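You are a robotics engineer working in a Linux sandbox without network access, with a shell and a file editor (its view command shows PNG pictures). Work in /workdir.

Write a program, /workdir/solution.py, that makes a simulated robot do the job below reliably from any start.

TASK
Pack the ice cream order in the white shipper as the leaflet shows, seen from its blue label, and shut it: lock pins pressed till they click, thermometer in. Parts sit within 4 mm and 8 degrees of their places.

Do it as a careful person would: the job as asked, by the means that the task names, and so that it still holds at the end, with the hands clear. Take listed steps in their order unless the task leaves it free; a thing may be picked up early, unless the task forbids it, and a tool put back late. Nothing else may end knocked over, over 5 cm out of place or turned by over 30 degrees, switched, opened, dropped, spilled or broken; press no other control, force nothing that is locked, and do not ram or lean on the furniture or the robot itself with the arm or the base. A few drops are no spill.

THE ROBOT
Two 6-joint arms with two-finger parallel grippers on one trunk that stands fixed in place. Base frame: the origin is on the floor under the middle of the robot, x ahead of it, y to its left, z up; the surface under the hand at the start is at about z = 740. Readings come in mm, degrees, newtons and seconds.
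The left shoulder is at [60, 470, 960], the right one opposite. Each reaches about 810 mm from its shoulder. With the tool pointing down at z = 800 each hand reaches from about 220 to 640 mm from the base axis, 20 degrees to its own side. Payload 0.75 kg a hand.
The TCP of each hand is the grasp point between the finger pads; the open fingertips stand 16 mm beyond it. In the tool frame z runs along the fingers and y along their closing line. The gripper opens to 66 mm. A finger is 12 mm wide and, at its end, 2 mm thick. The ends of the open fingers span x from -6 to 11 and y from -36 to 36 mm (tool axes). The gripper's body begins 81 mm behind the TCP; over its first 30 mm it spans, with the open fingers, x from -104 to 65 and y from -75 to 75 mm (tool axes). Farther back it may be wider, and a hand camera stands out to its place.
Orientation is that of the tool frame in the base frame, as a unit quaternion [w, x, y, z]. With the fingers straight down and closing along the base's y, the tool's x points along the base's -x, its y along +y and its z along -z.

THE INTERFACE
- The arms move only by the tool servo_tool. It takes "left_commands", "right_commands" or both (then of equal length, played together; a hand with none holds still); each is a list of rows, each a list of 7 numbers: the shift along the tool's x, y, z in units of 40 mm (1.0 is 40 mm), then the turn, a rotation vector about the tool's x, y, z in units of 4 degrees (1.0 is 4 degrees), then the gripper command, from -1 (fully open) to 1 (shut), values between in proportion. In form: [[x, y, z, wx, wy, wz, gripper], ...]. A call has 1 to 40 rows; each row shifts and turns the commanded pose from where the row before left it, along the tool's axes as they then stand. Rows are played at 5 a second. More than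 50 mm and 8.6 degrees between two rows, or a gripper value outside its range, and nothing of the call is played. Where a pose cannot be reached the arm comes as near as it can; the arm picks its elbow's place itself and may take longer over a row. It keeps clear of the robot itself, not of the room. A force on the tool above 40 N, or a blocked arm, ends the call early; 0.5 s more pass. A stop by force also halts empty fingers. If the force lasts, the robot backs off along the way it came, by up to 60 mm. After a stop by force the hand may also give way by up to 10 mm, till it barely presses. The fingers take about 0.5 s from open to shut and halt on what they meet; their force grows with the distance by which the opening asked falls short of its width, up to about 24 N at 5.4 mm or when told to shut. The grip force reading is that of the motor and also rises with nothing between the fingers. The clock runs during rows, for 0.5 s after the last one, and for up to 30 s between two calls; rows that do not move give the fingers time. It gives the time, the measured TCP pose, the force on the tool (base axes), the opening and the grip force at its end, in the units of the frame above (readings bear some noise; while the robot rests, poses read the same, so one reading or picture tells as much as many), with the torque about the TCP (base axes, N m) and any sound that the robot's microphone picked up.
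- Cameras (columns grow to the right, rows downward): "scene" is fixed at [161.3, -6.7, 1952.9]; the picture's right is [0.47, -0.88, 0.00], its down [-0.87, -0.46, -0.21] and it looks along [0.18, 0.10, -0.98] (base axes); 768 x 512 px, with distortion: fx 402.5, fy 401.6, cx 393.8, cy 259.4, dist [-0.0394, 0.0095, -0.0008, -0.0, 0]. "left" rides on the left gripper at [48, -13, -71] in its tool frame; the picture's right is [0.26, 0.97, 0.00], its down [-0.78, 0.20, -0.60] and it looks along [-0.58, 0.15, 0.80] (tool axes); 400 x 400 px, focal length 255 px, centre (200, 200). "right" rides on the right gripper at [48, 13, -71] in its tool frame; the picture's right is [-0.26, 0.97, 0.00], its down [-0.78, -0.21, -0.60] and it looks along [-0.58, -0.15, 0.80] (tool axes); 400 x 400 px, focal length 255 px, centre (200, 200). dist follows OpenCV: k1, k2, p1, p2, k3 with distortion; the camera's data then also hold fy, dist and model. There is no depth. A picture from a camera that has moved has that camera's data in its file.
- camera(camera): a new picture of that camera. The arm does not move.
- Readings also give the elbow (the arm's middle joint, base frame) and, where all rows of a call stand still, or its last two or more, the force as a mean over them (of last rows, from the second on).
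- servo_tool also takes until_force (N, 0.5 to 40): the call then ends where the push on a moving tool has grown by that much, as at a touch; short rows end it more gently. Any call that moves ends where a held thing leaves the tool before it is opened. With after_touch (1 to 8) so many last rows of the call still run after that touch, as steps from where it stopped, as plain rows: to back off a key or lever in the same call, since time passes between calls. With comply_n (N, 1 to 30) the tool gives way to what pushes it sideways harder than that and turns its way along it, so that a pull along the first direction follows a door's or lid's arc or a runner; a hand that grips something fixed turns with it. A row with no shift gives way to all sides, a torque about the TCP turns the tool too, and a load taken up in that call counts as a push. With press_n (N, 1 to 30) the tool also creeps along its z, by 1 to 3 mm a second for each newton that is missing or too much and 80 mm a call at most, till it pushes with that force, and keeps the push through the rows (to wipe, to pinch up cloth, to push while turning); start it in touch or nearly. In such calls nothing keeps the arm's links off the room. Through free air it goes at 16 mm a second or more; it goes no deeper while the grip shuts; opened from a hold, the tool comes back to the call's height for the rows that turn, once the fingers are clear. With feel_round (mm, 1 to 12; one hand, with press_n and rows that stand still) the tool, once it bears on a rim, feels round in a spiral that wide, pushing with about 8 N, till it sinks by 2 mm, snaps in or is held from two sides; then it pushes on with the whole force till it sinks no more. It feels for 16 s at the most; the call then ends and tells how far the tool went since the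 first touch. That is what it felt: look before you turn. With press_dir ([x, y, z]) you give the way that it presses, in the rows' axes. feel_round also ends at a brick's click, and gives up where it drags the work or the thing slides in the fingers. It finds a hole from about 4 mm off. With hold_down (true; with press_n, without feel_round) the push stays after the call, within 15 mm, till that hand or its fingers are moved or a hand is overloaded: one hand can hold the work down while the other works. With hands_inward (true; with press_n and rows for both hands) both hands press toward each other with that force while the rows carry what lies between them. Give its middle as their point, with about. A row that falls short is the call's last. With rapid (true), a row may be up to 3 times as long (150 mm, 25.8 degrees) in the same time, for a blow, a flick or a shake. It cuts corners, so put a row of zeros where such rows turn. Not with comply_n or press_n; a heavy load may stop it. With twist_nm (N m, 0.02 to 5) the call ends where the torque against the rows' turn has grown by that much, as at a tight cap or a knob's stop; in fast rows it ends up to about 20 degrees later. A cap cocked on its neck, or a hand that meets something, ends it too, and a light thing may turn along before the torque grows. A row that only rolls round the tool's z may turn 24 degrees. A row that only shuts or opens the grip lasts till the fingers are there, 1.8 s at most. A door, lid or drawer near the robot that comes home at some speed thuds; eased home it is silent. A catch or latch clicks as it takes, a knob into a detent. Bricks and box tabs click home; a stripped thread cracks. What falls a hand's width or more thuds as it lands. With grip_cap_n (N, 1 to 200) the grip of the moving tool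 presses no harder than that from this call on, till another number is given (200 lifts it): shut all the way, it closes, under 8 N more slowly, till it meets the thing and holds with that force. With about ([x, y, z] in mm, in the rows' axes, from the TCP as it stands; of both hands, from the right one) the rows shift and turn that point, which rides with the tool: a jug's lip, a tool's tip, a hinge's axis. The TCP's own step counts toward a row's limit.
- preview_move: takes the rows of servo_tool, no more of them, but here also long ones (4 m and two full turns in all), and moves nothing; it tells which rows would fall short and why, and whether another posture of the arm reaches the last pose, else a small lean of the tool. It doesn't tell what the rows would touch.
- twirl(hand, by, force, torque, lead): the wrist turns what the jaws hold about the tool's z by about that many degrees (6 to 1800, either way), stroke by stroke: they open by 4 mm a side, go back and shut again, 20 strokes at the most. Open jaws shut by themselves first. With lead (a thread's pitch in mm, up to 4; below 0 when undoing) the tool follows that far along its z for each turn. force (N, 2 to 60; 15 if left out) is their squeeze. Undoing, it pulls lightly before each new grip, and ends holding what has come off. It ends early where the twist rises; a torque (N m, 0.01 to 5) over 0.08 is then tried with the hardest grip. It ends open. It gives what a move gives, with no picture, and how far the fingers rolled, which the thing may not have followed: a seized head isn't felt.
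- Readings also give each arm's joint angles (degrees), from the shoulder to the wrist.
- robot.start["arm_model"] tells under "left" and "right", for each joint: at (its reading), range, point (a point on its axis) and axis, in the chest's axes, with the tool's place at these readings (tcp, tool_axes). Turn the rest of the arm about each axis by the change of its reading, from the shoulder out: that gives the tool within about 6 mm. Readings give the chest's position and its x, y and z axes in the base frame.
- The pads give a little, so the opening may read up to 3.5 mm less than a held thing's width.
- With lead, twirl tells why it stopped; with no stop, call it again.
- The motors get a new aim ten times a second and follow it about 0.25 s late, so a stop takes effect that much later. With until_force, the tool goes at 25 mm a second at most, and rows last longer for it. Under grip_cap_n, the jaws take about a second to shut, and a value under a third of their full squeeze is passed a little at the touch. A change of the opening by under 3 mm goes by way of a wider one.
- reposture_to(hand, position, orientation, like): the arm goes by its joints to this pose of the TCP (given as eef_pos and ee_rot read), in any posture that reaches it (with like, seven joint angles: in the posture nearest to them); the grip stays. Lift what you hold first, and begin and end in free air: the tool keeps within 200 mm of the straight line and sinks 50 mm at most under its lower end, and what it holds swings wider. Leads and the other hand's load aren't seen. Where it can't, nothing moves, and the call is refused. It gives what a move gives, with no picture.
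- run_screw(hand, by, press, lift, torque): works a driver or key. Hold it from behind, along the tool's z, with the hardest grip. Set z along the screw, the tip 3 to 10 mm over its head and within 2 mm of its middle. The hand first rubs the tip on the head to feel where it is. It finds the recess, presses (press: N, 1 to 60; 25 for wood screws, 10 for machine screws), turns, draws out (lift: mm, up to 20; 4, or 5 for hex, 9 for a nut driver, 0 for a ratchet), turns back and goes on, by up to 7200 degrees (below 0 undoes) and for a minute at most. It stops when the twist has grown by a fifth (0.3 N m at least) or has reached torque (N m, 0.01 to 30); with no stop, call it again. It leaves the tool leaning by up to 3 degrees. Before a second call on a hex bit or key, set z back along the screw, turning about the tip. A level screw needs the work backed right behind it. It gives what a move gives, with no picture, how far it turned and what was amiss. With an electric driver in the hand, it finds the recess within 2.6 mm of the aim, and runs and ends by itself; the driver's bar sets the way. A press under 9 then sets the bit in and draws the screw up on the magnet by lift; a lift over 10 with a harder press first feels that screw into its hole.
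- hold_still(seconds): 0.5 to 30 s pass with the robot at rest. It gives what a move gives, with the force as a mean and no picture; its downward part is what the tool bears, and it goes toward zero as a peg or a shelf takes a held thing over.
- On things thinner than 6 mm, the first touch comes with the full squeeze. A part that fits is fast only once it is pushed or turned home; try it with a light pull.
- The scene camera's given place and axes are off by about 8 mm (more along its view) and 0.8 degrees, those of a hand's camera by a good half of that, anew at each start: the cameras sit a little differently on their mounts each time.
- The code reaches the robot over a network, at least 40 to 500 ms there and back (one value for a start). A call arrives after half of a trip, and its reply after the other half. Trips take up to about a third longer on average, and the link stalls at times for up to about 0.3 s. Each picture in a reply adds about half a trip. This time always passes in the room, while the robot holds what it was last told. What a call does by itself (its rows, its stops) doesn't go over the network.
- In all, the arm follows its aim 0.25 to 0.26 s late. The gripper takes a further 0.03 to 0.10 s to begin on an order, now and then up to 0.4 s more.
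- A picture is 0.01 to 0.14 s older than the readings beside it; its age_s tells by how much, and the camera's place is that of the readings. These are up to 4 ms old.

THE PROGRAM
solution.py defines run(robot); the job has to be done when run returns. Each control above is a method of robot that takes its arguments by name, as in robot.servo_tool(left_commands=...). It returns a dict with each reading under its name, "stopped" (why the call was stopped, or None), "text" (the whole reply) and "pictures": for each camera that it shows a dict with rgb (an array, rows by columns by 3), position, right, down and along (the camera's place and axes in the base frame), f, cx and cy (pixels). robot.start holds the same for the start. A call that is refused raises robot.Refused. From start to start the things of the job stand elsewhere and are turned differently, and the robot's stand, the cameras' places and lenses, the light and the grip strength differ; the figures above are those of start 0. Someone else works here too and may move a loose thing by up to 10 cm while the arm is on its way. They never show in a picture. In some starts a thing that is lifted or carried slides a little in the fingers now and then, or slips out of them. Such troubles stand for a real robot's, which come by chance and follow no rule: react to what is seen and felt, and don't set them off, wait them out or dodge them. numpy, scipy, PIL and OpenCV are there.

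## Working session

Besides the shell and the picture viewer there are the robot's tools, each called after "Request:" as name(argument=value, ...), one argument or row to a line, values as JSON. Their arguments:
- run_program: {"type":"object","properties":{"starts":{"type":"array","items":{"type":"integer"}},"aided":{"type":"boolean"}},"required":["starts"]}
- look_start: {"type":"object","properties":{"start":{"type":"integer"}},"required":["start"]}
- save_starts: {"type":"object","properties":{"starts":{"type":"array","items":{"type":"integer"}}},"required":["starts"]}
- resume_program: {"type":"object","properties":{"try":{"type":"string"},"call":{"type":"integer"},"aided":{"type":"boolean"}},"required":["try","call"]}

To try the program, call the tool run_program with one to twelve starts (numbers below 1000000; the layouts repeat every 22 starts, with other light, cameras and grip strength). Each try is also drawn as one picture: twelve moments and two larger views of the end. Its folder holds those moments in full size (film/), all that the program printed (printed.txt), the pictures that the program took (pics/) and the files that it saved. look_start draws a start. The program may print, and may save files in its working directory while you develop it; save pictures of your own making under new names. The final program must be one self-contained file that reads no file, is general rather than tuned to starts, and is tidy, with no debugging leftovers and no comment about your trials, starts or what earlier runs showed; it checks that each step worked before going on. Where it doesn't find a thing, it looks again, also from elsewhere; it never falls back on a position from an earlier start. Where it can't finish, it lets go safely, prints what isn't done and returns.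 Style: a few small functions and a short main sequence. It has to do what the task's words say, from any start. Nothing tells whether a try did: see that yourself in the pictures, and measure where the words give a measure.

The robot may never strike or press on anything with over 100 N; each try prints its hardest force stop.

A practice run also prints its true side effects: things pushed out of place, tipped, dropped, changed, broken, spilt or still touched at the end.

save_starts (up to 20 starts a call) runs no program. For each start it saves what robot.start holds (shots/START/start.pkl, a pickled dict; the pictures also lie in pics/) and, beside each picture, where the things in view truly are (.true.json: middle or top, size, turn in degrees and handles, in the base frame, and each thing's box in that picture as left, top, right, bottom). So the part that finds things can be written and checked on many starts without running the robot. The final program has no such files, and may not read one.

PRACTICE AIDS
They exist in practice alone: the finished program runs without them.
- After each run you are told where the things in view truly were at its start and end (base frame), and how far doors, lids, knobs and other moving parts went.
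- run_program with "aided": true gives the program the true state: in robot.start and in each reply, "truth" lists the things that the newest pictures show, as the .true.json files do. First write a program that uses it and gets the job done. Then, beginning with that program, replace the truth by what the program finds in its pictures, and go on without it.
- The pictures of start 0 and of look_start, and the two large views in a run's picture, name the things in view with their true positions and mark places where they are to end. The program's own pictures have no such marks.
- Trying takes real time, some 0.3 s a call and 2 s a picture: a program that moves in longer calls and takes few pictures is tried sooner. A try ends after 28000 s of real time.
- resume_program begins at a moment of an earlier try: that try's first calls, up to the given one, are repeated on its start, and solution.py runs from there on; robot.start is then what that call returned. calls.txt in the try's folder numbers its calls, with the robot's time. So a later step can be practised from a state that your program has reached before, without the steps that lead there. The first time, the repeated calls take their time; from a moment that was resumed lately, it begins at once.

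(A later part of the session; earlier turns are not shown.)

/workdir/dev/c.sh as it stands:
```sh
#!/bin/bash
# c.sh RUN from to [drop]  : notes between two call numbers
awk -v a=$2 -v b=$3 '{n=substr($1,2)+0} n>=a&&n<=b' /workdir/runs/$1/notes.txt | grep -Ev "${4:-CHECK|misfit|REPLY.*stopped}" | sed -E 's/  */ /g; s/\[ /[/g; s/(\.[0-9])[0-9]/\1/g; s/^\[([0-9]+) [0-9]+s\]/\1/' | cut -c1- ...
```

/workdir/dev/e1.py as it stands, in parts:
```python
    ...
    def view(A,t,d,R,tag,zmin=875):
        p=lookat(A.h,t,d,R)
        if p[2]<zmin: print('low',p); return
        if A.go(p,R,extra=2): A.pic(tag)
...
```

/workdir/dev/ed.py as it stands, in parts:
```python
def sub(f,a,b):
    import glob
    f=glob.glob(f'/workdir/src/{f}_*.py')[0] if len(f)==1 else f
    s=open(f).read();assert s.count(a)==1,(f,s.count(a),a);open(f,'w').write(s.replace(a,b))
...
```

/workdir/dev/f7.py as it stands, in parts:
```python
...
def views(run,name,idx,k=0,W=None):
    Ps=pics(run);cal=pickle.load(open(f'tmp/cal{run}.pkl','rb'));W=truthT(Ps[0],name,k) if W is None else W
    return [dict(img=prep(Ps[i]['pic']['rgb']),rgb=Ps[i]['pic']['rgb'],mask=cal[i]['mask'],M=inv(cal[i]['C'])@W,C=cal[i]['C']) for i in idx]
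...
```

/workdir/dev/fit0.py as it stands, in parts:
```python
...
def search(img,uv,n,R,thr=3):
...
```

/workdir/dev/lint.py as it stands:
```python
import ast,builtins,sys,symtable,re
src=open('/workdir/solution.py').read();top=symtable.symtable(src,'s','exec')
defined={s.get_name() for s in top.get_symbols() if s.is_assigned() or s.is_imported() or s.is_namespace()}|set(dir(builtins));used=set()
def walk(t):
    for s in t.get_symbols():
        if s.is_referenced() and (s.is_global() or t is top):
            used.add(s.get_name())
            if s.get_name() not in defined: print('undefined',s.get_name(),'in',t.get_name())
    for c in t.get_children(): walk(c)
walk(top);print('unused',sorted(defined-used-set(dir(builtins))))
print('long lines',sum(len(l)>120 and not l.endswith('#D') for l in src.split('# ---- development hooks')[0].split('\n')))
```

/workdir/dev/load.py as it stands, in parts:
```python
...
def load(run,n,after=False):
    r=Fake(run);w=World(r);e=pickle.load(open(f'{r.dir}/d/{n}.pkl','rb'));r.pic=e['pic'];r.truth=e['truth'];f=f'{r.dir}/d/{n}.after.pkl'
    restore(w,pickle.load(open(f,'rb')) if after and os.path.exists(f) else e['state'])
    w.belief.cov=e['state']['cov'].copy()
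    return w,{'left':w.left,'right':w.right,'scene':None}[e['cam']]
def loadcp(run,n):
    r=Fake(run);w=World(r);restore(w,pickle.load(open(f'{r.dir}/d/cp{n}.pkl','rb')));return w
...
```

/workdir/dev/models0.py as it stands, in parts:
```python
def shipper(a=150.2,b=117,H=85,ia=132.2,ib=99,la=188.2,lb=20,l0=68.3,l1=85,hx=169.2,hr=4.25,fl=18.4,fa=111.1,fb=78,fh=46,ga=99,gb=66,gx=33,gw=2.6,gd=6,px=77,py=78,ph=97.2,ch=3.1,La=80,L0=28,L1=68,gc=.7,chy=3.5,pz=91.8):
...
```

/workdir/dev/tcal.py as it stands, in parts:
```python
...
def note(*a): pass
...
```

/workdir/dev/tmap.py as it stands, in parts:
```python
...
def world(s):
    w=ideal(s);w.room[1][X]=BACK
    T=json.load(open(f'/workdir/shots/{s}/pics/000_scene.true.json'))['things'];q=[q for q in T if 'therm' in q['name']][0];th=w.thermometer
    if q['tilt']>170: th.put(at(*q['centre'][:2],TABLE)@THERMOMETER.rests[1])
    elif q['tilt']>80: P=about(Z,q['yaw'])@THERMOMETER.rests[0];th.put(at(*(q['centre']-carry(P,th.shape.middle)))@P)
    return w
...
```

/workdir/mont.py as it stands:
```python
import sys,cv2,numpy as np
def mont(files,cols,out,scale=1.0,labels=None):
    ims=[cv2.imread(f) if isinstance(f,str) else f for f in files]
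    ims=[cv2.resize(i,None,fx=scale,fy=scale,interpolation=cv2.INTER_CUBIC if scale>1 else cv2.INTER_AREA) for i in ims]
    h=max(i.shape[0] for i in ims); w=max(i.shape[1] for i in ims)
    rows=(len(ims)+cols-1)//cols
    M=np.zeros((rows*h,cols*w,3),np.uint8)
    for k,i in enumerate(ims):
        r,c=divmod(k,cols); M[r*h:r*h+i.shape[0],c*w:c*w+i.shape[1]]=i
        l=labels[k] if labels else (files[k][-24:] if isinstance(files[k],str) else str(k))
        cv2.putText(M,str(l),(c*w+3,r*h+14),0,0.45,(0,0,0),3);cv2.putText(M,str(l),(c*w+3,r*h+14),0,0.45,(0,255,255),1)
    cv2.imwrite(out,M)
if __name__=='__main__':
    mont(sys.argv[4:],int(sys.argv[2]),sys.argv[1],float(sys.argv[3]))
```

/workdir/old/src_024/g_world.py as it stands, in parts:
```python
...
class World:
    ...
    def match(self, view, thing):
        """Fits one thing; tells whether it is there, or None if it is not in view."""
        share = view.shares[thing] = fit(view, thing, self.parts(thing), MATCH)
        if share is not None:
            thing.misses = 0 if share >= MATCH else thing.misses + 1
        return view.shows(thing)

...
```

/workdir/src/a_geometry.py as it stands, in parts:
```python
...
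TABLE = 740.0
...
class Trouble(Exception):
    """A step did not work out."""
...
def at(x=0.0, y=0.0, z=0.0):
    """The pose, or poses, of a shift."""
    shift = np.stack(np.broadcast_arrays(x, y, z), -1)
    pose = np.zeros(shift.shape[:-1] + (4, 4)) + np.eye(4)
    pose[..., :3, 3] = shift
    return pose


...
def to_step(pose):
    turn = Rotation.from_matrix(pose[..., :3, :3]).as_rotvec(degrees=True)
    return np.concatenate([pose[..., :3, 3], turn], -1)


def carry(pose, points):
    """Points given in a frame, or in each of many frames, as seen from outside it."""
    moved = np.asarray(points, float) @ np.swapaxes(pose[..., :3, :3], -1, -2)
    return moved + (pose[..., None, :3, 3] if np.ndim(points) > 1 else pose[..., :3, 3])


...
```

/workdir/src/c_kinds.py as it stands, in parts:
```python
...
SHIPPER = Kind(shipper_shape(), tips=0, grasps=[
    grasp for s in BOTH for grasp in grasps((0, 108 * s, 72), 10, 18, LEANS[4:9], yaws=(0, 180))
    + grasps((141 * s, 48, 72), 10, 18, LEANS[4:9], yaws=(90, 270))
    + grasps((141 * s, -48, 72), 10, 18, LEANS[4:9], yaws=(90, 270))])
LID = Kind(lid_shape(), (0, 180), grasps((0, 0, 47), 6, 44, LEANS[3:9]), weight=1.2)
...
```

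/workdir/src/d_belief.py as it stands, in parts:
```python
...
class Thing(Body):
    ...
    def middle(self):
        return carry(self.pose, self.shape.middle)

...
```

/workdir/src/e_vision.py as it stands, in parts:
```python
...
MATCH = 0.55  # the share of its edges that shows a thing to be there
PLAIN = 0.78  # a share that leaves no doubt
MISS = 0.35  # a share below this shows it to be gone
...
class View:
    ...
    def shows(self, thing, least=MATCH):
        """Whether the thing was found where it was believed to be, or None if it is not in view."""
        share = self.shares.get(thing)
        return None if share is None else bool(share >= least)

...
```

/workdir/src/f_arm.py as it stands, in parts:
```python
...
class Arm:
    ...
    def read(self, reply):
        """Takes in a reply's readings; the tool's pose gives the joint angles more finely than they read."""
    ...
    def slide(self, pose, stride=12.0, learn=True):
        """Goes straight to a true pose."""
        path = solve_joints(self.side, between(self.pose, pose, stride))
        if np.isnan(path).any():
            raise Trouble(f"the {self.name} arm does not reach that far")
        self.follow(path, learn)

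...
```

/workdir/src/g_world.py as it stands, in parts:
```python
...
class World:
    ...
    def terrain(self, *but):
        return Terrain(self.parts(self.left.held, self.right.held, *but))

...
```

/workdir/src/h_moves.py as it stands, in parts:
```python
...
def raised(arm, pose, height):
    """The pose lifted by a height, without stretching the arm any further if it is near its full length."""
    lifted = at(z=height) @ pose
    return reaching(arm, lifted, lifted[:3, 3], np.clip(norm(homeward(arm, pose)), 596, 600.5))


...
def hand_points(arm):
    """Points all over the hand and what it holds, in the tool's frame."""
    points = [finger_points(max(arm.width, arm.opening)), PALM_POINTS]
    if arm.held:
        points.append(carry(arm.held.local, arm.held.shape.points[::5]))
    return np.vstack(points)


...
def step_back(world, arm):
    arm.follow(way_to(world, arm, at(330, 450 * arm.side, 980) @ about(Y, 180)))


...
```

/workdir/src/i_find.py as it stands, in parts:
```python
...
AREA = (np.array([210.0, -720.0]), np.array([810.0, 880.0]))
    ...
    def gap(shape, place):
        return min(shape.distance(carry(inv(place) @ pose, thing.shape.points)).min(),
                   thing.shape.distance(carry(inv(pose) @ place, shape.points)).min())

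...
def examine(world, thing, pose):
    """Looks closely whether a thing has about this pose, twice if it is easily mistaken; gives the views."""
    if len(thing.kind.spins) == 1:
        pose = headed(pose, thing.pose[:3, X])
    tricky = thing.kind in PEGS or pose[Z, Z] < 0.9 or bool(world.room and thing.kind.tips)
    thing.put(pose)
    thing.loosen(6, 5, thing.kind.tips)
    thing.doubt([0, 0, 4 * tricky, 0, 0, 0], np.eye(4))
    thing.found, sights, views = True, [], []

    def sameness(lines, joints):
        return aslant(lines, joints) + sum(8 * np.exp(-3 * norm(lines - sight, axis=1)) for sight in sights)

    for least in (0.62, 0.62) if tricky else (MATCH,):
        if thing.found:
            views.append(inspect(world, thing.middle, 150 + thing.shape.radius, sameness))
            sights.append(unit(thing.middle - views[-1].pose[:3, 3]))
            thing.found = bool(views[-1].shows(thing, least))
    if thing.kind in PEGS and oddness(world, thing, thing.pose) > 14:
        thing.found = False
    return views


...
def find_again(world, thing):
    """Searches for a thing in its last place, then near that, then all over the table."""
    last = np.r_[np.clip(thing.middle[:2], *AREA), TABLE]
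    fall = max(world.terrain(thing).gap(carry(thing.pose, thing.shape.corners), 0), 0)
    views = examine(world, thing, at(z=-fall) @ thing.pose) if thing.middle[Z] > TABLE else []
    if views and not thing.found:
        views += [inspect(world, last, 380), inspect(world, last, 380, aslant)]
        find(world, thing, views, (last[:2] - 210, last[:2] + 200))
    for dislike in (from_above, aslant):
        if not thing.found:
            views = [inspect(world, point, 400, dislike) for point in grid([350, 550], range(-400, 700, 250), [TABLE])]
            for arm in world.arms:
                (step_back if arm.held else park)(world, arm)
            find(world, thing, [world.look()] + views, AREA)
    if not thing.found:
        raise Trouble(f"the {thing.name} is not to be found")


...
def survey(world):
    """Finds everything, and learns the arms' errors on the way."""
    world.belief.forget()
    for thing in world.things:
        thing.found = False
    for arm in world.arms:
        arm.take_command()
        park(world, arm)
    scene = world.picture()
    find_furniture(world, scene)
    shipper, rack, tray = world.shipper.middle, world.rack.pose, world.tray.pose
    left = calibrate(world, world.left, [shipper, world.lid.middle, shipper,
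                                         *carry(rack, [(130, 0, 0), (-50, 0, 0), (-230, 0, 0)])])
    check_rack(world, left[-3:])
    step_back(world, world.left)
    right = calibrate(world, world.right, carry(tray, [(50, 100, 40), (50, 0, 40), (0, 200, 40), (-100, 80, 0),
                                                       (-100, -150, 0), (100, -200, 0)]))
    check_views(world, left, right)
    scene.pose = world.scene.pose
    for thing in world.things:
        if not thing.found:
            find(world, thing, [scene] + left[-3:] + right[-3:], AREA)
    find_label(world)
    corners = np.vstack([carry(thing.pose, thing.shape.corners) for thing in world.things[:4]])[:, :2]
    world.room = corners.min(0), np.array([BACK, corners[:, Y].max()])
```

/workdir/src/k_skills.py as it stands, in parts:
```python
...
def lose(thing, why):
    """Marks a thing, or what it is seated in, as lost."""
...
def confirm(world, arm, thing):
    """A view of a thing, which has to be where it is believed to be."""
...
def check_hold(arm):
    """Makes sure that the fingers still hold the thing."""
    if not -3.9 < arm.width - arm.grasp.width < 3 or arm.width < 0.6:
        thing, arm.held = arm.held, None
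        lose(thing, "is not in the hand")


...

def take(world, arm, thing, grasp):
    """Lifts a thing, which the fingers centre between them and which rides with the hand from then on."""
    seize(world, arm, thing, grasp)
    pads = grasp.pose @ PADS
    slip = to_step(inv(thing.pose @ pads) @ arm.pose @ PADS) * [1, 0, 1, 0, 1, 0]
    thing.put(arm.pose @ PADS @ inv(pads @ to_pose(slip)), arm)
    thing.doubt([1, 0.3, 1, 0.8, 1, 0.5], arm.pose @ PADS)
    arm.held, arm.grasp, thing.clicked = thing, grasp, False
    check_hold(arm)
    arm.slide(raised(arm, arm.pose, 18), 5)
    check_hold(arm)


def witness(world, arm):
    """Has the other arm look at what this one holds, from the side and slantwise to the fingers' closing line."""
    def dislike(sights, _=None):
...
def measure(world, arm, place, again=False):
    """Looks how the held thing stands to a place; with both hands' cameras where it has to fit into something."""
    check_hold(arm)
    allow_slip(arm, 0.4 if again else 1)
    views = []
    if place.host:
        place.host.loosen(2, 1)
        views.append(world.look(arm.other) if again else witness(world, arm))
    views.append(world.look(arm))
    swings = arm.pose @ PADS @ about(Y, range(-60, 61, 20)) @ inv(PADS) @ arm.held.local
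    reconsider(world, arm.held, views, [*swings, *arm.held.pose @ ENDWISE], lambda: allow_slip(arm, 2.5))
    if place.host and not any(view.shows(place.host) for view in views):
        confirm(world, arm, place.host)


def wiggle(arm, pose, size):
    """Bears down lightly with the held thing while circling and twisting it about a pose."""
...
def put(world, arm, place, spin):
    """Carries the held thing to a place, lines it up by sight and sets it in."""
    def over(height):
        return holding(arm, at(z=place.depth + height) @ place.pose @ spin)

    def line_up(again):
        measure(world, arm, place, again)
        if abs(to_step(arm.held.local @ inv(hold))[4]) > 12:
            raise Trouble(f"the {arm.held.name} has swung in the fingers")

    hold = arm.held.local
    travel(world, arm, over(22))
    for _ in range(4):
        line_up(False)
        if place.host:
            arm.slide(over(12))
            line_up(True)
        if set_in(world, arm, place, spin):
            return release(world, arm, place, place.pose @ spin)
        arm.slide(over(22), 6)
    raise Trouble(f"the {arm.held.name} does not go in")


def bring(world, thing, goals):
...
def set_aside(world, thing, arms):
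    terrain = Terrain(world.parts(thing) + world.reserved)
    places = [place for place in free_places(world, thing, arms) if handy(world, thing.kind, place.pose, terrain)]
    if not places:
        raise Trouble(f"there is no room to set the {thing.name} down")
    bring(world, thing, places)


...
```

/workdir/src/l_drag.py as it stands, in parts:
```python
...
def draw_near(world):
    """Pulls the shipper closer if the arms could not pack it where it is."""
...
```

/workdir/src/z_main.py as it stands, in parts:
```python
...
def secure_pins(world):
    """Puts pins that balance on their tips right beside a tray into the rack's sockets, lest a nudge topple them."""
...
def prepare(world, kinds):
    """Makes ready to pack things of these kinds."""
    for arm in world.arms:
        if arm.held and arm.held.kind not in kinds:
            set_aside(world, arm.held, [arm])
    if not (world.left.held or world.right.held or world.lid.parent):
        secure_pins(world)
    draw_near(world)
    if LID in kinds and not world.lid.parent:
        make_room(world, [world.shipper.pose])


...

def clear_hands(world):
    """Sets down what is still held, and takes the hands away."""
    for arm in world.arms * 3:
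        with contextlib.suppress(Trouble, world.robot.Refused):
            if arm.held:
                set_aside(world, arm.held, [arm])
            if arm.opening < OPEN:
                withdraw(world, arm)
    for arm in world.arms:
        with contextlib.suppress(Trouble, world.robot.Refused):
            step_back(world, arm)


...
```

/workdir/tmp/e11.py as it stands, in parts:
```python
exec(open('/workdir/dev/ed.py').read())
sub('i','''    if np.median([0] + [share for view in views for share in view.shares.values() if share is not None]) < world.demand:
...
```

```bash
cd /workdir && cat src/f_arm.py | head -300; cat dev/load.py | head -40; dev/c.sh 041_start141 879 1384 "review|misfit|lower|wiggled|look [LR]|over" 40 | cut -c1-200 | head -50
```

```text
# ---------------------------------------------------------------- moving an arm

FRICTION = np.array([0.15, 0.42, 0.38, 0.12, 0.22, 0.18])
GIVE = np.array([0.35, 0.27, 0.18, 0.7, 0.6, 1.0])  # degrees for each N m
PLAY = np.full(6, 0.07)


def camera_pose(position, right, down, along):
    u, _, v = np.linalg.svd(np.transpose([right, down, along]))
    pose = at(*position)
    pose[:3, :3] = u @ v
    return pose


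class Arm:
    """An arm whose joints stand off their readings and trail their commands."""

    def __init__(self, robot, belief, name, side):
        self.robot, self.belief, self.name, self.side = robot, belief, name, side
        self.offset, self.play = belief.add([1.5, 1, 1, 3, 1.5, 3]), belief.add(PLAY)
        mount = camera_pose((48, -13 * side, -71), (0.257 * side, 0.9664, 0),
                            (-0.7754, 0.206 * side, -0.597), (-0.5768, 0.1535 * side, 0.8023))
        self.camera = Body(belief, self, mount, (3.2, 3.2, 7, 0.5, 0.5, 0.5))
        self.bias, self.friction = np.zeros(6), FRICTION.copy()
        self.other = self.command = self.work = self.held = self.grasp = None
        self.opening, self.angles, self.shunned = OPEN, np.zeros(6), []
        self.read(robot.start)

    def read(self, reply):
        """Takes in a reply's readings; the tool's pose gives the joint angles more finely than they read."""
        w, x, y, z = reply[self.name + "_ee_rot"]
        read = at(*reply[self.name + "_eef_pos"])
        read[:3, :3] = Rotation.from_quat([x, y, z, w]).as_matrix()
        angles = np.delete(np.array(reply[self.name + "_joint angles"], float), 2)
        errors = to_step(inv(read) @ tool_pose(self.side, angles + 0.01 * np.eye(7, 6)))
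        slopes = (errors[:6] - errors[6]) / 0.01
        angles -= np.linalg.solve(slopes @ slopes.T + 2 * np.eye(6), slopes @ errors[6])
        travel = abs(angles - self.angles).max()
        if travel > 0.06:
            self.belief.reset(self.play, PLAY)
            self.belief.widen(self.offset, np.full(6, 0.002 * np.sqrt(travel)))
        self.angles, self.width = angles, reply[self.name + "_grip_width"]

    @property
    def error(self):
        return self.belief.mean[self.offset] + self.belief.mean[self.play]

    @property
    def joints(self):
        return self.angles + self.error

    @property
    def pose(self):
        return tool_pose(self.side, self.joints)

    def twists(self):
        twists = np.zeros((6, len(self.belief.mean)))
        frames = zip(link_frames(self.side, self.joints), JOINT_AXES)
        twists[:, self.offset] = twists[:, self.play] = np.transpose(
            [turning(frame, axis) * (-self.side if axis == Z else 1) for frame, axis in frames])
        return twists

    def parts(self):
        """The shapes of the arm with their poses, the two fingers first."""
        frames = link_frames(self.side, self.joints)
        return ([(FINGERS[s], frames[-1] @ at(y=s * self.width / 2)) for s in BOTH] + [(PALM, frames[-1])]
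                + [(shape, frames[k]) for k, shape in LINKS.items()])

    def bearing(self, angles, push):
        """How far the command must lead the joints to push down with so many newtons."""
        heights = carry(tool_pose(self.side, angles + np.eye(7, 6)), FINGERTIP)[:, Z]
        return -GIVE * push * np.degrees(heights[:6] - heights[6]) / 1000

    def lead(self, angles, ways=0):
        """The command that holds the joints at these angles against their load, and their friction in these ways."""
        lever = 0.65 * np.sin(np.radians(angles[1] + 11)) + 0.43 * np.sin(np.radians(angles[1] + angles[2]))
        sag = self.bearing(angles, self.held.kind.weight if self.held else 0) + [0, 1.45 * lever, 0.35, 0, 0, 0]
        return angles + self.bias - sag + ways * (self.friction + [0, 0.65 * abs(sag[1]), 0, 0, 0, 0])

    def take_command(self):
        """Gives the arm a command that is known exactly, where it stands."""
        self.bias = np.array([0, -0.2, 0, 0, 0, 0])
        self.command = tool_pose(self.side, self.lead(self.angles))
        x, y, z, w = Rotation.from_matrix(self.command[:3, :3]).as_quat().tolist()
        with contextlib.suppress(self.robot.Refused):
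            self.read(self.robot.reposture_to(hand=self.name, position=self.command[:3, 3].tolist(),
                                              orientation=[w, x, y, z], like=np.insert(self.angles, 2, 0).tolist()))

    def send(self, commands):
        """Plays commanded poses, one for each row."""
        rows = []
        for command in commands:
            for pose in between(self.command, command, 48, 8.3):
                step = to_step(inv(self.command) @ pose) / [40, 40, 40, 4, 4, 4]
                rows.append([*step.tolist(), float(1 - 2 * self.opening / OPEN)])
                self.command = pose
        for first in range(0, len(rows), 40):
            reply = self.robot.servo_tool(**{self.name + "_commands": rows[first:first + 40]})
            self.read(reply)
            self.other.read(reply)
            if self.work and any(sound in str(reply.get("heard")) for sound in ("snap", "click")):
                self.work.clicked = True
            if reply["stopped"] or "out of reach" in reply["text"]:
                self.take_command()
                raise Trouble(f"the {self.name} arm did not get there ({reply['stopped'] or 'out of reach'})")

    def follow(self, path, learn=True, push=0.0):
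        """Goes through true joint angles, leading each joint by its friction, and rests without that lead."""
        stand, ways, commands = self.angles, np.zeros(6), []
        start = self.angles  #D
        path = np.unwrap([stand, *(np.asarray(path) - self.error)], period=360, axis=0)[1:]
        for angles in np.clip(path, JOINT_LOW - 2, JOINT_HIGH + 2):
            moves = abs(angles - stand) > 0.045
            ways, stand = np.where(moves, np.sign(angles - stand), ways), np.where(moves, angles, stand)
            commands.append(self.lead(angles, ways))
        commands += [commands[-1]] * 2 + [self.lead(angles)]
        self.send(tool_pose(self.side, commands + self.bearing(angles, push)))
        short = np.clip((angles - self.angles) * ways, -0.6, 0.6)
        MOVES.append((self.side, learn, start, angles, self.angles, ways, self.lead(angles) - angles, self.lead(angles, 1) - self.lead(angles)))  #D
        if learn:
            self.bias += short * ways * 0.4
            self.friction = np.clip(self.friction + short * 0.1, FRICTION / 3, FRICTION * 2.5)

    def slide(self, pose, stride=12.0, learn=True):
        """Goes straight to a true pose."""
        path = solve_joints(self.side, between(self.pose, pose, stride))
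        if np.isnan(path).any():
            raise Trouble(f"the {self.name} arm does not reach that far")
        self.follow(path, learn)

    def settle(self, pose, leeway, stride=12.0):
        """Goes straight to a true pose and corrects till it is there; a miss that lasts is met by aiming beyond."""
        lead = last = np.zeros(3)
        for tries in range(9):
            self.slide(at(*lead) @ pose, stride)
            miss = (self.pose - pose)[:3, 3]
            if norm(miss) > 22 or min(norm(last), miss @ unit(last)) > 9:
                raise Trouble(f"something is in the {self.name} hand's way")
            if norm(miss * [1, 1, 0.5]) < leeway * max(1, tries / 5):
                break
            lead, last = np.clip(lead - miss / 2, -3, 3) if miss @ last > 0.7 * last @ last else lead / 2, miss

    def grip(self, opening):
        self.opening = float(np.clip(opening, 0, OPEN))
        self.send([self.command] * 2)


def joint_way(side, start, end):
    """Joint angles from start to end, a row apart; slower at both ends and where the arm is stretched."""
    poses = tool_pose(side, np.linspace(start, end, 9))
    steps = to_step(inv(poses[:-1]) @ poses[1:])
    rows = 8 * max(norm(steps[:, :3], axis=1).max() / 36, norm(steps[:, 3:], axis=1).max() / 7.5, 0.01)
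    shares = [0.0]
    while (share := shares[-1]) < 1:
        elbow = start[2] + share * (end[2] - start[2])
        pace = np.clip(min((elbow - 16) / 34, 0.4 + 0.4 * rows * min(share, 1 - share)), 0.25, 1)
        shares.append(min(share + pace / rows, 1))
    return start + np.outer(shares[1:], end - start)


import glob,sys,pickle,time,json,os
sys.path.insert(0,'/workdir')
from mont import mont
for _f in sorted(glob.glob('/workdir/src/*.py')): exec(compile(open(_f).read(),_f,'exec'))
np.set_printoptions(precision=2,suppress=True,linewidth=170)
def draw(view,items,s=2,screens=()):
    im=cv2.resize(np.clip(view.image[:,:,::-1],0,255).astype(np.uint8),None,fx=s,fy=s,interpolation=cv2.INTER_CUBIC)
    c,_=cv2.findContours(cv2.resize(view.clear.astype(np.uint8),None,fx=s,fy=s),cv2.RETR_LIST,cv2.CHAIN_APPROX_NONE);cv2.drawContours(im,c,-1,(0,255,255),1)
    for k,(shape,pose,*col) in enumerate(items):
        m=Marks(view,shape,pose,[(a[0],a[1]) for j,a in enumerate(items) if j!=k],2000)
        for u in view.project(carry(pose,m.points[:m.count])): cv2.circle(im,tuple(np.round(((u+.5)*s-.5)*16).astype(int)),12 if s<3 else 30,col[0] if col else (0,255,0) if shape is PIN.shape else (0,0,255),-1,cv2.LINE_AA,4)
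    return im
exec(open('/workdir/dev/hooks.py').read())
class Fake:
    def __init__(s,run):
        s.dir=glob.glob(f'/workdir/runs/{run}')[0];s.start=pickle.load(open(s.dir+'/d/start.pkl','rb'));s.truth=s.start.get('truth')
    def camera(s,camera): return {'pictures':{camera:s.pic}}
def seen(w,view): print(" ".join(f"{tag(w, t)}:{s * 100:.0f}" for t, s in view.shares.items() if s is not None))
def load(run,n,after=False):
    r=Fake(run);w=World(r);e=pickle.load(open(f'{r.dir}/d/{n}.pkl','rb'));r.pic=e['pic'];r.truth=e['truth'];f=f'{r.dir}/d/{n}.after.pkl'
    restore(w,pickle.load(open(f,'rb')) if after and os.path.exists(f) else e['state'])
    w.belief.cov=e['state']['cov'].copy()
    return w,{'left':w.left,'right':w.right,'scene':None}[e['cam']]
def loadcp(run,n):
    r=Fake(run);w=World(r);restore(w,pickle.load(open(f'{r.dir}/d/cp{n}.pkl','rb')));return w
def numbers(run): return sorted(int(os.path.basename(f)[:-4]) for f in glob.glob(f'/workdir/runs/{run}/d/[0-9]*.pkl') if 'after' not in f)
def scatter(x,y,c,title,w=400,h=260):
    im=np.full((h,w,3),255,np.uint8);x=np.array(x,float);y=np.array(y,float);(x0,x1),(y0,y1)=(x.min(),x.max()),np.percentile(y,[0.3,99.7])
    for a,b,k in zip(x,y,c): cv2.circle(im,(int(40+(a-x0)/(x1-x0)*(w-50)),int(h-20-(b-y0)/(y1-y0)*(h-40))),2,(0,0,220) if k>0 else (220,0,0) if k<0 else (0,160,0),-1)
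    for t,p in ((title,(60,12)),('%.1f'%y1,(0,24)),('%.1f'%y0,(0,h-20)),('%.1f'%((y0+y1)/2),(0,h//2)),('%.1f'%x0,(35,h-4)),('%.1f'%x1,(w-45,h-4))): cv2.putText(im,t,p,0,.42,(0,0,0))
    return im
879 look S dira2:47! brtr3:78 sh0:52! li1:89
879 CHECKPOINT lid
879 stop seat 1.0 0
886 reconsidered lid [0.9, 0.7] [0. 0. -0. 0. -0. -0.]
906 reconsidered lid [0.9, 0.7] [0. 0. -0. 0. -0. -0.]
910 reconsidered lid [0.9, 0.7] [0. 0. 0. 0. -0. 0.]
929 reconsidered lid [0.9, 0.7] [0. 0. 0. 0. 0. 0.]
933 reconsidered lid [0.9, 0.7] [-0. -0. 0. -0. -0. 0.]
953 reconsidered lid [0.9, 0.7] [0. -0. 0. -0. 0. -0.]
957 reconsidered lid [0.9, 0.7] [-0. 0. 0. 0. -0. -0.]
976 MISHAP the lid does not go in
976 CHECKPOINT mishap
977 look S dira2:47! brtr3:73 sh0:42! li1:80
977 CHECKPOINT lid
977 stop seat 4.3 0
1052 MISHAP the lid has swung in the fingers
1052 CHECKPOINT mishap
1053 look S dira2:49! brtr3:74 sh0:57 li1:86
1053 CHECKPOINT lid
1053 stop seat 3.2 0
1083 reconsidered lid [0.9, 0.6] [-0. 0. 0. 0. -0. 0.]
1087 reconsidered lid [1.0, 0.7] [0. 0. 0. -0. 0. 0.]
1111 reconsidered lid [0.9, 0.7] [0. 0. 0. -0. 0. 0.]
1131 reconsidered lid [0.9, 0.7] [-0. 0. -0. -0. -0. -0.]
1135 reconsidered lid [0.9, 0.6] [0. -0. 0. -0. 0. -0.]
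1156 MISHAP the lid does not go in
1156 CHECKPOINT mishap
1157 look S dira2:48! brtr3:77 sh0:67 li1:80
1157 CHECKPOINT lid
1157 stop seat 7.6 0
1232 MISHAP the lid has swung in the fingers
1232 CHECKPOINT mishap
1233 look S dira2:46! brtr3:77 sh0:60 li1:79
1233 CHECKPOINT lid
1233 stop seat 4.4 0
1265 reconsidered lid [0.9, 0.7] [0. 0. 0. -0. 0. -0.]
1285 reconsidered lid [0.9, 0.7] [-0. -0. 0. -0. -0. -0.]
1308 reconsidered lid [0.9, 0.7] [0. 0. 0. 0. -0. 0.]
1309 MISHAP the lid has swung in the fingers
1309 CHECKPOINT mishap
```

```bash
cd /workdir && cat > dev/tshare.py <<'E'
import glob,re,numpy as np
rows=[];allm=[];scene=[]
for f in sorted(glob.glob('runs/03[4-9]_*/notes.txt')+glob.glob('runs/04*_*/notes.txt')):
    cur=None;last=[];wit=[]
    for l in open(f):
        m=re.match(r'(\d+) (\w+) ?(.*)',l)
        if not m: continue
        n,k,r=m.groups()
        if k=='CHECKPOINT': cur=r;last=[];carry=False
        if k=='stop': last=[]
        if k=='look':
            s=re.search(r'sh0:(\d+)',r)
            if r[0]=='S' and s: scene.append((int(s[1]),f[5:17],n,cur))
            last.append((r[0],int(s[1]) if s else None))
        if k=='over':
            v=[s for _,s in last if s is not None]
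            if cur=='lid': wit.append(v)
            elif v: allm.append((max(v),f[5:17],n,cur))
            last=[]
    print(f[5:17],wit[:3])
print(sorted(allm)[:30]);print(len(allm))
print(sorted(scene)[:25],len(scene),np.percentile([s[0] for s in scene],[2,5,10,25,50]))
E
python dev/tshare.py | cut -c1-1500 | head -70
python - <<'E' 2>&1 | head
exec(open('/workdir/dev/load.py').read())
for n in (761,790):
    w=loadcp('041_start141',n);print(to_step(inv(w.shipper.pose)@w.lid.pose),to_step(w.shipper.pose),to_step(w.lid.pose),w.room)
    x,y,z=carry(inv(w.shipper.pose)@w.lid.pose,w.lid.shape.points).T
    print(abs(x[abs(y)<32]).min())
E
```

```text
034_start101 []
034_start102 []
034_start104 []
034_start107 []
034_start108 []
034_start109 []
034_start111 []
034_start113 []
034_start114 []
035_start110 []
035_start112 []
035_start115 []
035_start116 []
035_start117 []
035_start118 []
035_start119 []
035_start120 []
035_start122 []
036_start123 []
036_start124 []
036_start125 []
036_start126 []
036_start127 []
036_start128 []
036_start129 []
036_start130 []
036_start131 []
037_start110 []
038_start124 []
039_start129 []
040_start132 []
040_start133 []
040_start134 []
040_start135 []
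040_start136 []
040_start137 []
040_start138 []
040_start139 []
040_start140 []
041_start141 []
041_start142 []
041_start143 []
041_start144 []
041_start145 []
041_start146 []
041_start147 []
041_start148 []
041_start149 []
[]
0
[-315.64   -6.43   -0.     -0.     -0.    -97.89] [516.28 247.97 740.     0.     0.   -84.72] [480.83 561.68 740.    -0.    -0.   177.39] (array([ 284.58, -284.64]), array([740.  , 685.07]))
192.5424221217899
[-308.9   -12.46    0.54    0.      0.11  -99.05] [516.31 248.05 740.     0.    -0.   -84.71] [475.43 554.49 740.54  -0.1   -0.11 176.24] (array([ 284.58, -284.64]), array([740.  , 685.07]))
183.6398552030025Traceback (most recent call last):
  File "/workdir/dev/tshare.py", line 22, in <module>
    print(sorted(scene)[:25],len(scene),np.percentile([s[0] for s in scene],[2,5,10,25,50]))
                                        ~~~~~~~~~~~~~^^^^^^^^^^^^^^^^^^^^^^^^^^^^^^^^^^^^^^
    return _quantile_unchecked(
        a, q, axis, out, overwrite_input, method, keepdims, weights)
    return _ureduce(a,
                    func=_quantile_ureduce_func,
    ...<5 lines>...
                    overwrite_input=overwrite_input,
                    method=method)
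    r = func(a, **kwargs)
    result = _quantile(arr,
                       quantiles=q,
    ...<2 lines>...
                       out=out,
                       weights=wgt)
    slices_having_nans = np.isnan(arr[-1, ...])
                                  ~~~^^^^^^^^^
IndexError: index -1 is out of bounds for axis 0 with size 0
```

```bash
cd /workdir && grep -m3 " look " runs/041_start142/notes.txt | cut -c1-100; cat dev/c.sh; cat dev/hooks.py | head -150; cat build.sh
```

```text
[8 33s] look L sh0:91 brtr3:95 li1:99 icbr7:87
[10 38s] look L sh0:94 li1:100 dira2:73 shdi5:76 brtr3:52! icbr7:78
[12 43s] look L sh0:94 dira2:67 brtr3:76 shdi6:92 lodi4:95 icbr7:96 icbr8:100 icbr9:100
#!/bin/bash
# c.sh RUN from to [drop]  : notes between two call numbers
awk -v a=$2 -v b=$3 '{n=substr($1,2)+0} n>=a&&n<=b' /workdir/runs/$1/notes.txt | grep -Ev "${4:-CHECK|misfit|REPLY.*stopped}" | sed -E 's/  */ /g; s/\[ /[/g; s/(\.[0-9])[0-9]/\1/g; s/^\[([0-9]+) [0-9]+s\]/\1/' | cut -c1-170 | head -${5:-45}


# ---- development hooks
import pickle, time, os, traceback
np.set_printoptions(precision=2, suppress=True, linewidth=190)
MOVES = []
_LOG = {"t": 0, "calls": 0, "pic": 0, "t0": time.time(), "file": None}


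def note(*a):
    a = [round(float(v), 2) if isinstance(v, (float, np.floating)) else v for v in a]
    print(f"[{_LOG['calls']} {_LOG['t']:.0f}s]", *a, file=_LOG["file"], flush=True)


def _bodies(w): return w.things + [w.scene, w.left.camera, w.right.camera, w.left, w.right]


def snapshot(w):
    B = _bodies(w); ix = lambda b: None if b is None else B.index(b)
    return dict(mean=w.belief.mean.copy(), cov=w.belief.cov.copy(), room=w.room, berth=w.berth and w.berth.local, clicked=[t.clicked for t in w.things], misses=[t.misses for t in w.things],
                things=[(t.base, ix(t.parent), t.found, t.home and w.seats.index(t.home)) for t in w.things], scene=w.scene.base,
                arms=[dict(bias=a.bias.copy(), friction=a.friction.copy(), command=a.command, opening=a.opening, angles=a.angles, width=a.width,
                           held=ix(a.held), grasp=a.grasp and vars(a.grasp)) for a in w.arms])


def restore(w, s):
    B = _bodies(w); w.belief.mean, w.belief.cov, w.room, w.scene.base = s["mean"].copy(), s["cov"].copy(), s["room"], s["scene"]
    w.berth = None if s.get("berth") is None else Place(SHIPPER, None, s["berth"], 0)
    for t, c in zip(w.things, s.get("clicked", [])): t.clicked = c
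    for t, c in zip(w.things, s.get("misses", [])): t.misses = c
    for t, (base, p, f, h) in zip(w.things, s["things"]):
        t.base, t.parent, t.found = base, None if p is None else B[p], f
        t.home = None if h is None else w.seats[h]
    for a, d in zip(w.arms, s["arms"]):
        vars(a).update(d); a.held = None if d["held"] is None else B[d["held"]]; a.grasp = d["grasp"] and Grasp(d["grasp"]["pose"], d["grasp"]["width"])


class Logged:
    def __init__(s, robot):
        s.robot, s.start, s.Refused, s.world, s.truth = robot, robot.start, robot.Refused, None, robot.start.get("truth")
        os.makedirs("d", exist_ok=True); _LOG["file"] = open("notes.txt", "w")
        if RESUME: s.start = pickle.load(open(f"/workdir/runs/{RESUME.split(':')[0]}/d/start.pkl", "rb"))
        pickle.dump(dict(s.start), open("d/start.pkl", "wb"))

    def __getattr__(s, name):
        def call(**kw):
            _LOG["calls"] += 1
            if RESUME.count(":") == 2 and _LOG["calls"] > int(RESUME.split(":")[2]): finish(s.world); raise RuntimeError("dev stop")
            r = getattr(s.robot, name)(**kw); _LOG["t"] = r.get("time", _LOG["t"]); s.truth = r.get("truth") or s.truth
            if name == "camera":
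                _LOG["pic"] = _LOG["calls"]
                pickle.dump(dict(cam=kw["camera"], pic=r["pictures"][kw["camera"]], state=snapshot(s.world), truth=s.truth), open(f"d/{_LOG['calls']}.pkl", "wb"))
            elif name != "preview_move":
                odd = {k: v for k, v in r.items() if not k.startswith(("left_", "right_", "chest", "left j", "right j")) and k not in ("text", "time", "pictures", "truth", "stops so far", "stopped") and v is not None}
                if odd: note("REPLY", name, odd)
            return r
        return call


def tag(w, t): return t.name[:2] + t.name.split()[-1][:2] * (" " in t.name) + str(w.things.index(t))


def seen(w, view):
    note("look", "L" if view.camera is w.left.camera else "R" if view.camera is w.right.camera else "S",
         " ".join(f"{tag(w, t)}:{s * 100:.0f}{'!' * bool(s < MATCH)}" for t, s in view.shares.items() if s is not None))
    s = snapshot(w); s["cov"] = s["cov"][:1, :1]
    pickle.dump(s, open(f"d/{_LOG['pic']}.after.pkl", "wb")); view.number = _LOG["pic"]


def checkpoint(w, what):
    note("CHECKPOINT", what); pickle.dump(snapshot(w), open(f"d/cp{_LOG['calls']}.pkl", "wb"))


def keep_views(w, views): pickle.dump([(getattr(v, "number", None), v.pose) for v in views], open("d/views.pkl", "wb")); checkpoint(w, "views")


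def report(w):
    for t in w.things:
        c = [q for q in w.robot.truth or [] if all(k in q["name"] for k in t.name.split())]
        if c and t.found:
            q = min(c, key=lambda q: norm(q["centre"] - t.middle))
            note("truth", tag(w, t), t.middle - q["centre"], (to_step(t.pose)[5] - q["yaw"] + 90) % 180 - 90)


def finish(w):
    pickle.dump(MOVES, open("d/moves.pkl", "wb")); note("END real", round(time.time() - _LOG["t0"]), "cpu", round(time.process_time()))


def resume(robot, w):
    robot.world = w
    if RESUME:
        run, n = RESUME.split(":")[:2]; restore(w, pickle.load(open(f"/workdir/runs/{run}/d/cp{n}.pkl", "rb"))); _LOG["calls"] = int(n)


def verdict(w, t, seat):
    T = w.robot.truth or []; S = [q for q in T if "insulated" in q["name"]]; c = [q for q in T if all(k in q["name"] for k in t.name.split())]
    if S and c:
        P = at(*S[0]["centre"][:2], 740) @ about(Z, S[0]["yaw"]); m = carry(P @ inv(w.shipper.pose) @ seat.pose, t.shape.middle); q = min(c, key=lambda q: norm(q["centre"] - m))
        note("VERDICT", t.name, P[:3, :3].T @ (q["centre"] - m), "tilt", q["tilt"])
    else: note("VERDICT", t.name)
#!/bin/bash
# ./build.sh        -> solution.py with development hooks (notes.txt, d/ snapshots)
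# ./build.sh final  -> clean solution.py (lines ending in #D dropped)
cd /workdir
if [ "$1" = final ]; then cat src/*.py | grep -v '#D$' > solution.py; else cat src/*.py dev/hooks.py > solution.py; echo "RESUME = '$1'" >> solution.py; fi
python -c "import ast;ast.parse(open('solution.py').read())" && wc -l solution.py
```

```bash
cd /workdir && sed -i "s/re.match(r'(\\\\d+) (\\\\w+) ?(.\*)',l)/re.match(r'\\\\[(\\\\d+) \\\\d+s\\\\] (\\\\w+) ?(.*)',l)/" dev/tshare.py && grep re.match dev/tshare.py && python dev/tshare.py | cut -c1-1500 | head -70
```

```text
        m=re.match(r'\[(\d+) \d+s\] (\w+) ?(.*)',l)
034_start101 [[97, 100]]
034_start102 [[89, 91]]
034_start104 [[87, 87]]
034_start107 [[97, 81]]
034_start108 [[92, 88]]
034_start109 [[84, 88]]
034_start111 [[92, 92]]
034_start113 [[72, 91]]
034_start114 [[81, 69]]
035_start110 [[83, 86]]
035_start112 [[91, 94]]
035_start115 [[87, 83]]
035_start116 [[91, 85]]
035_start117 [[97, 92]]
035_start118 [[96, 93]]
035_start119 [[83, 72]]
035_start120 [[76, 49]]
035_start122 [[89, 83]]
036_start123 [[94, 90]]
036_start124 [[90, 81]]
036_start125 [[89, 84]]
036_start126 [[89, 100]]
036_start127 [[87]]
036_start128 [[85, 78]]
036_start129 []
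036_start130 [[90, 83]]
036_start131 []
037_start110 []
038_start124 []
039_start129 []
040_start132 [[93, 93]]
040_start133 [[88, 87]]
040_start134 [[81, 83]]
040_start135 [[58, 92]]
040_start136 [[93, 93]]
040_start137 [[91, 87]]
040_start138 [[96, 94]]
040_start139 []
040_start140 [[75, 72]]
041_start141 [[51, 55], [43, 49], [36, 42]]
041_start142 [[48, 96]]
041_start143 [[94, 91]]
041_start144 [[81, 82]]
041_start145 [[83, 85]]
041_start146 [[99, 98]]
041_start147 [[83, 88]]
041_start148 [[94, 92]]
041_start149 [[92, 94]]
[(0, '034_start102', '676', 'ice brick'), (0, '040_start132', '758', 'ice brick'), (0, '040_start136', '108', 'thermometer'), (5, '041_start145', '718', 'ice brick'), (9, '036_start131', '876', 'ice brick'), (12, '040_start140', '753', 'ice brick'), (15, '036_start124', '677', 'ice brick'), (18, '040_start136', '704', 'ice brick'), (21, '034_start108', '526', 'strawberry cup'), (22, '034_start108', '470', 'pistachio cup'), (22, '035_start116', '475', 'strawberry cup'), (22, '041_start147', '456', 'chocolate cup'), (23, '036_start126', '1130', 'ice brick'), (26, '036_start130', '332', 'chocolate cup'), (29, '036_start125', '489', 'chocolate cup'), (29, '040_start136', '647', 'ice brick'), (30, '034_start108', '581', 'ice brick'), (30, '034_start114', '499', 'chocolate cup'), (30, '036_start124', '790', 'ice brick'), (34, '036_start128', '618', 'ice brick'), (35, '034_start102', '732', 'ice brick'), (38, '034_start114', '616', 'ice brick'), (38, '036_start127', '508', 'pistachio cup'), (39, '041_start144', '419', 'chocolate cup'), (39, '041_start144', '615', 'ice brick'), (41, '041_start142', '745', 'ice brick'), (43, '040_start136', '584', 'ice brick'), (47, '034_start108', '412', 'strawberry cup'), (48, '034_start102', '613', 'ice brick'), (48, '036_start129',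 '520', 'ice brick')]
1042
[(21, '036_start127', '888', 'mishap'), (22, '036_start127', '916', 'mishap'), (27, '036_start127', '881', 'mishap'), (30, '036_start127', '845', 'mishap'), (30, '036_start127', '887', 'mishap'), (30, '036_start127', '894', 'mishap'), (31, '036_start127', '886', 'mishap'), (32, '036_start127', '893', 'mishap'), (32, '036_start127', '911', 'mishap'), (35, '036_start127', '929', 'mishap'), (38, '036_start127', '850', 'mishap'), (42, '041_start141', '977', 'mishap'), (44, '036_start129', '708', 'mishap'), (48, '036_start131', '1036', 'mishap'), (52, '041_start141', '879', 'mishap'), (53, '041_start141', '1310', 'mishap'), (57, '041_start141', '1053', 'mishap'), (60, '041_start141', '1233', 'mishap'), (63, '035_start118', '938', 'thermometer'), (64, '035_start118', '804', 'lid'), (67, '040_start137', '741', 'lid'), (67, '041_start141', '1157', 'mishap'), (68, '035_start122', '726', 'lid'), (69, '035_start118', '907', 'lock pin'), (69, '040_start138', '1034', 'thermometer')] 1229 [69.56 77.   80.   84.   88.  ]
```

```bash
cd /workdir && cat dev/ed.py | head -20 && python - <<'E'
exec(open('dev/ed.py').read())
sub('k','''def take(world, arm, thing, grasp):
''','''def way_out(world, thing):
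    """The shift that takes a thing well out from under the shipper's tabs."""
    pose = world.shipper.pose
    x, y, z = carry(inv(pose) @ thing.pose, thing.shape.points).T
    inmost = abs(x[(abs(x) > 145) & (abs(y) < 32) & (z < 72)]).min(initial=202)
    return pose[:3, X] * np.sign(x.mean()) * (202 - inmost)


def take(world, arm, thing, grasp):
''')
sub('k','''    arm.slide(raised(arm, arm.pose, 18), 5)
    check_hold(arm)
''','''    arm.slide(raised(arm, arm.pose, 18), 5)
    if norm(shift := way_out(world, thing)) > 2:
        note("way out", shift)  #D
        arm.slide(raised(arm, at(*shift) @ arm.pose, 0), 8)
    check_hold(arm)
''')
sub('k','''    """Looks how the held thing stands to a place; with both hands' cameras where it has to fit into something."""''',
'''    """Views of how the held thing stands to a place; by both hands' cameras where it has to fit into something."""''')
sub('k','''        confirm(world, arm, place.host)


def wiggle''','''        views.append(confirm(world, arm.other if views[-1].shows(place.host) is None else arm, place.host))
    return views


def wiggle''')
sub('k','''        measure(world, arm, place, again)
        if abs(to_step''','''        views.extend(measure(world, arm, place, again))
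        if abs(to_step''')
sub('k','''    hold = arm.held.local
    travel''','''    hold, views = arm.held.local, []
    travel''')
sub('k','''        arm.slide(over(22), 6)
    raise Trouble(f"the {arm.held.name} does not go in")''','''        arm.slide(over(22), 6)
        if place.host and not any(view.shows(place.host, FAIR) for view in views):
            lose(place.host, "seems to have moved")
    raise Trouble(f"the {arm.held.name} does not go in")''')
sub('e','''PLAIN = 0.78''','''FAIR = 0.7  # a share that even a shape with many parallel edges does not reach by chance
PLAIN = 0.78''')
sub('i','''    for least in (0.62, 0.62) if tricky else (MATCH,):''','''    for least in (0.62, 0.62) if tricky else (FAIR if thing.kind is SHIPPER else MATCH,):''')
sub('i','''    last = np.r_[np.clip(thing.middle[:2], *AREA), TABLE]
''','''    if world.lid.parent in world.arms:
        step_back(world, world.lid.parent)
    last = np.r_[np.clip(thing.middle[:2], *AREA), TABLE]
''')
sub('z','''    for thing in world.things:
        if not thing.found or thing.misses''','''    for thing in sorted(world.things, key=lambda thing: thing.found):
        if not thing.found or thing.misses''')
sub('z','''    if not (world.left.held or world.right.held or world.lid.parent):
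        secure_pins(world)
    draw_near(world)
    if LID in kinds and not world.lid.parent:
''','''    if world.lid.parent:
        return
    if not (world.left.held or world.right.held):
        secure_pins(world)
    draw_near(world)
    if LID in kinds:
''')
sub('z','''def clear_hands(world):
    """Sets down what is still held, and takes the hands away."""
    for arm in world.arms * 3:
        with contextlib.suppress(Trouble, world.robot.Refused):
            if arm.held:
                set_aside(world, arm.held, [arm])
''','''def clear_hands(world):
    """Sets down what is still held, at the last on whatever is beneath it, and takes the hands away."""
    for last, arm in itertools.product((False, False, True), world.arms):
        with contextlib.suppress(Trouble, world.robot.Refused):
            if arm.held and last:
                arm.slide(raised(arm, arm.pose, -world.terrain().gap(carry(arm.pose, hand_points(arm)), 0)), 5)
            elif arm.held:
                set_aside(world, arm.held, [arm])
''')
E
grep -n "def lose" -A8 src/k_skills.py; ./build.sh && python dev/lint.py | head
```

```text
def sub(f,a,b):
    import glob
    f=glob.glob(f'/workdir/src/{f}_*.py')[0] if len(f)==1 else f
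    s=open(f).read();assert s.count(a)==1,(f,s.count(a),a);open(f,'w').write(s.replace(a,b))
def cut(f,a,b,new):
    import glob
    f=glob.glob(f'/workdir/src/{f}_*.py')[0];s=open(f).read();i=s.index(a);j=s.index(b,i) if b else len(s);open(f,'w').write(s[:i]+new+s[j:])
12:def lose(thing, why):
13-    """Marks a thing, or what it is seated in, as lost."""
14-    while thing.home:
15-        thing = thing.parent
16-    thing.put(thing.pose)
17-    thing.found = False
18-    raise Trouble(f"the {thing.name} {why}")
19-
20-
2374 solution.py
unused ['keep_views', 'report', 'run', 'traceback']
long lines 0
```

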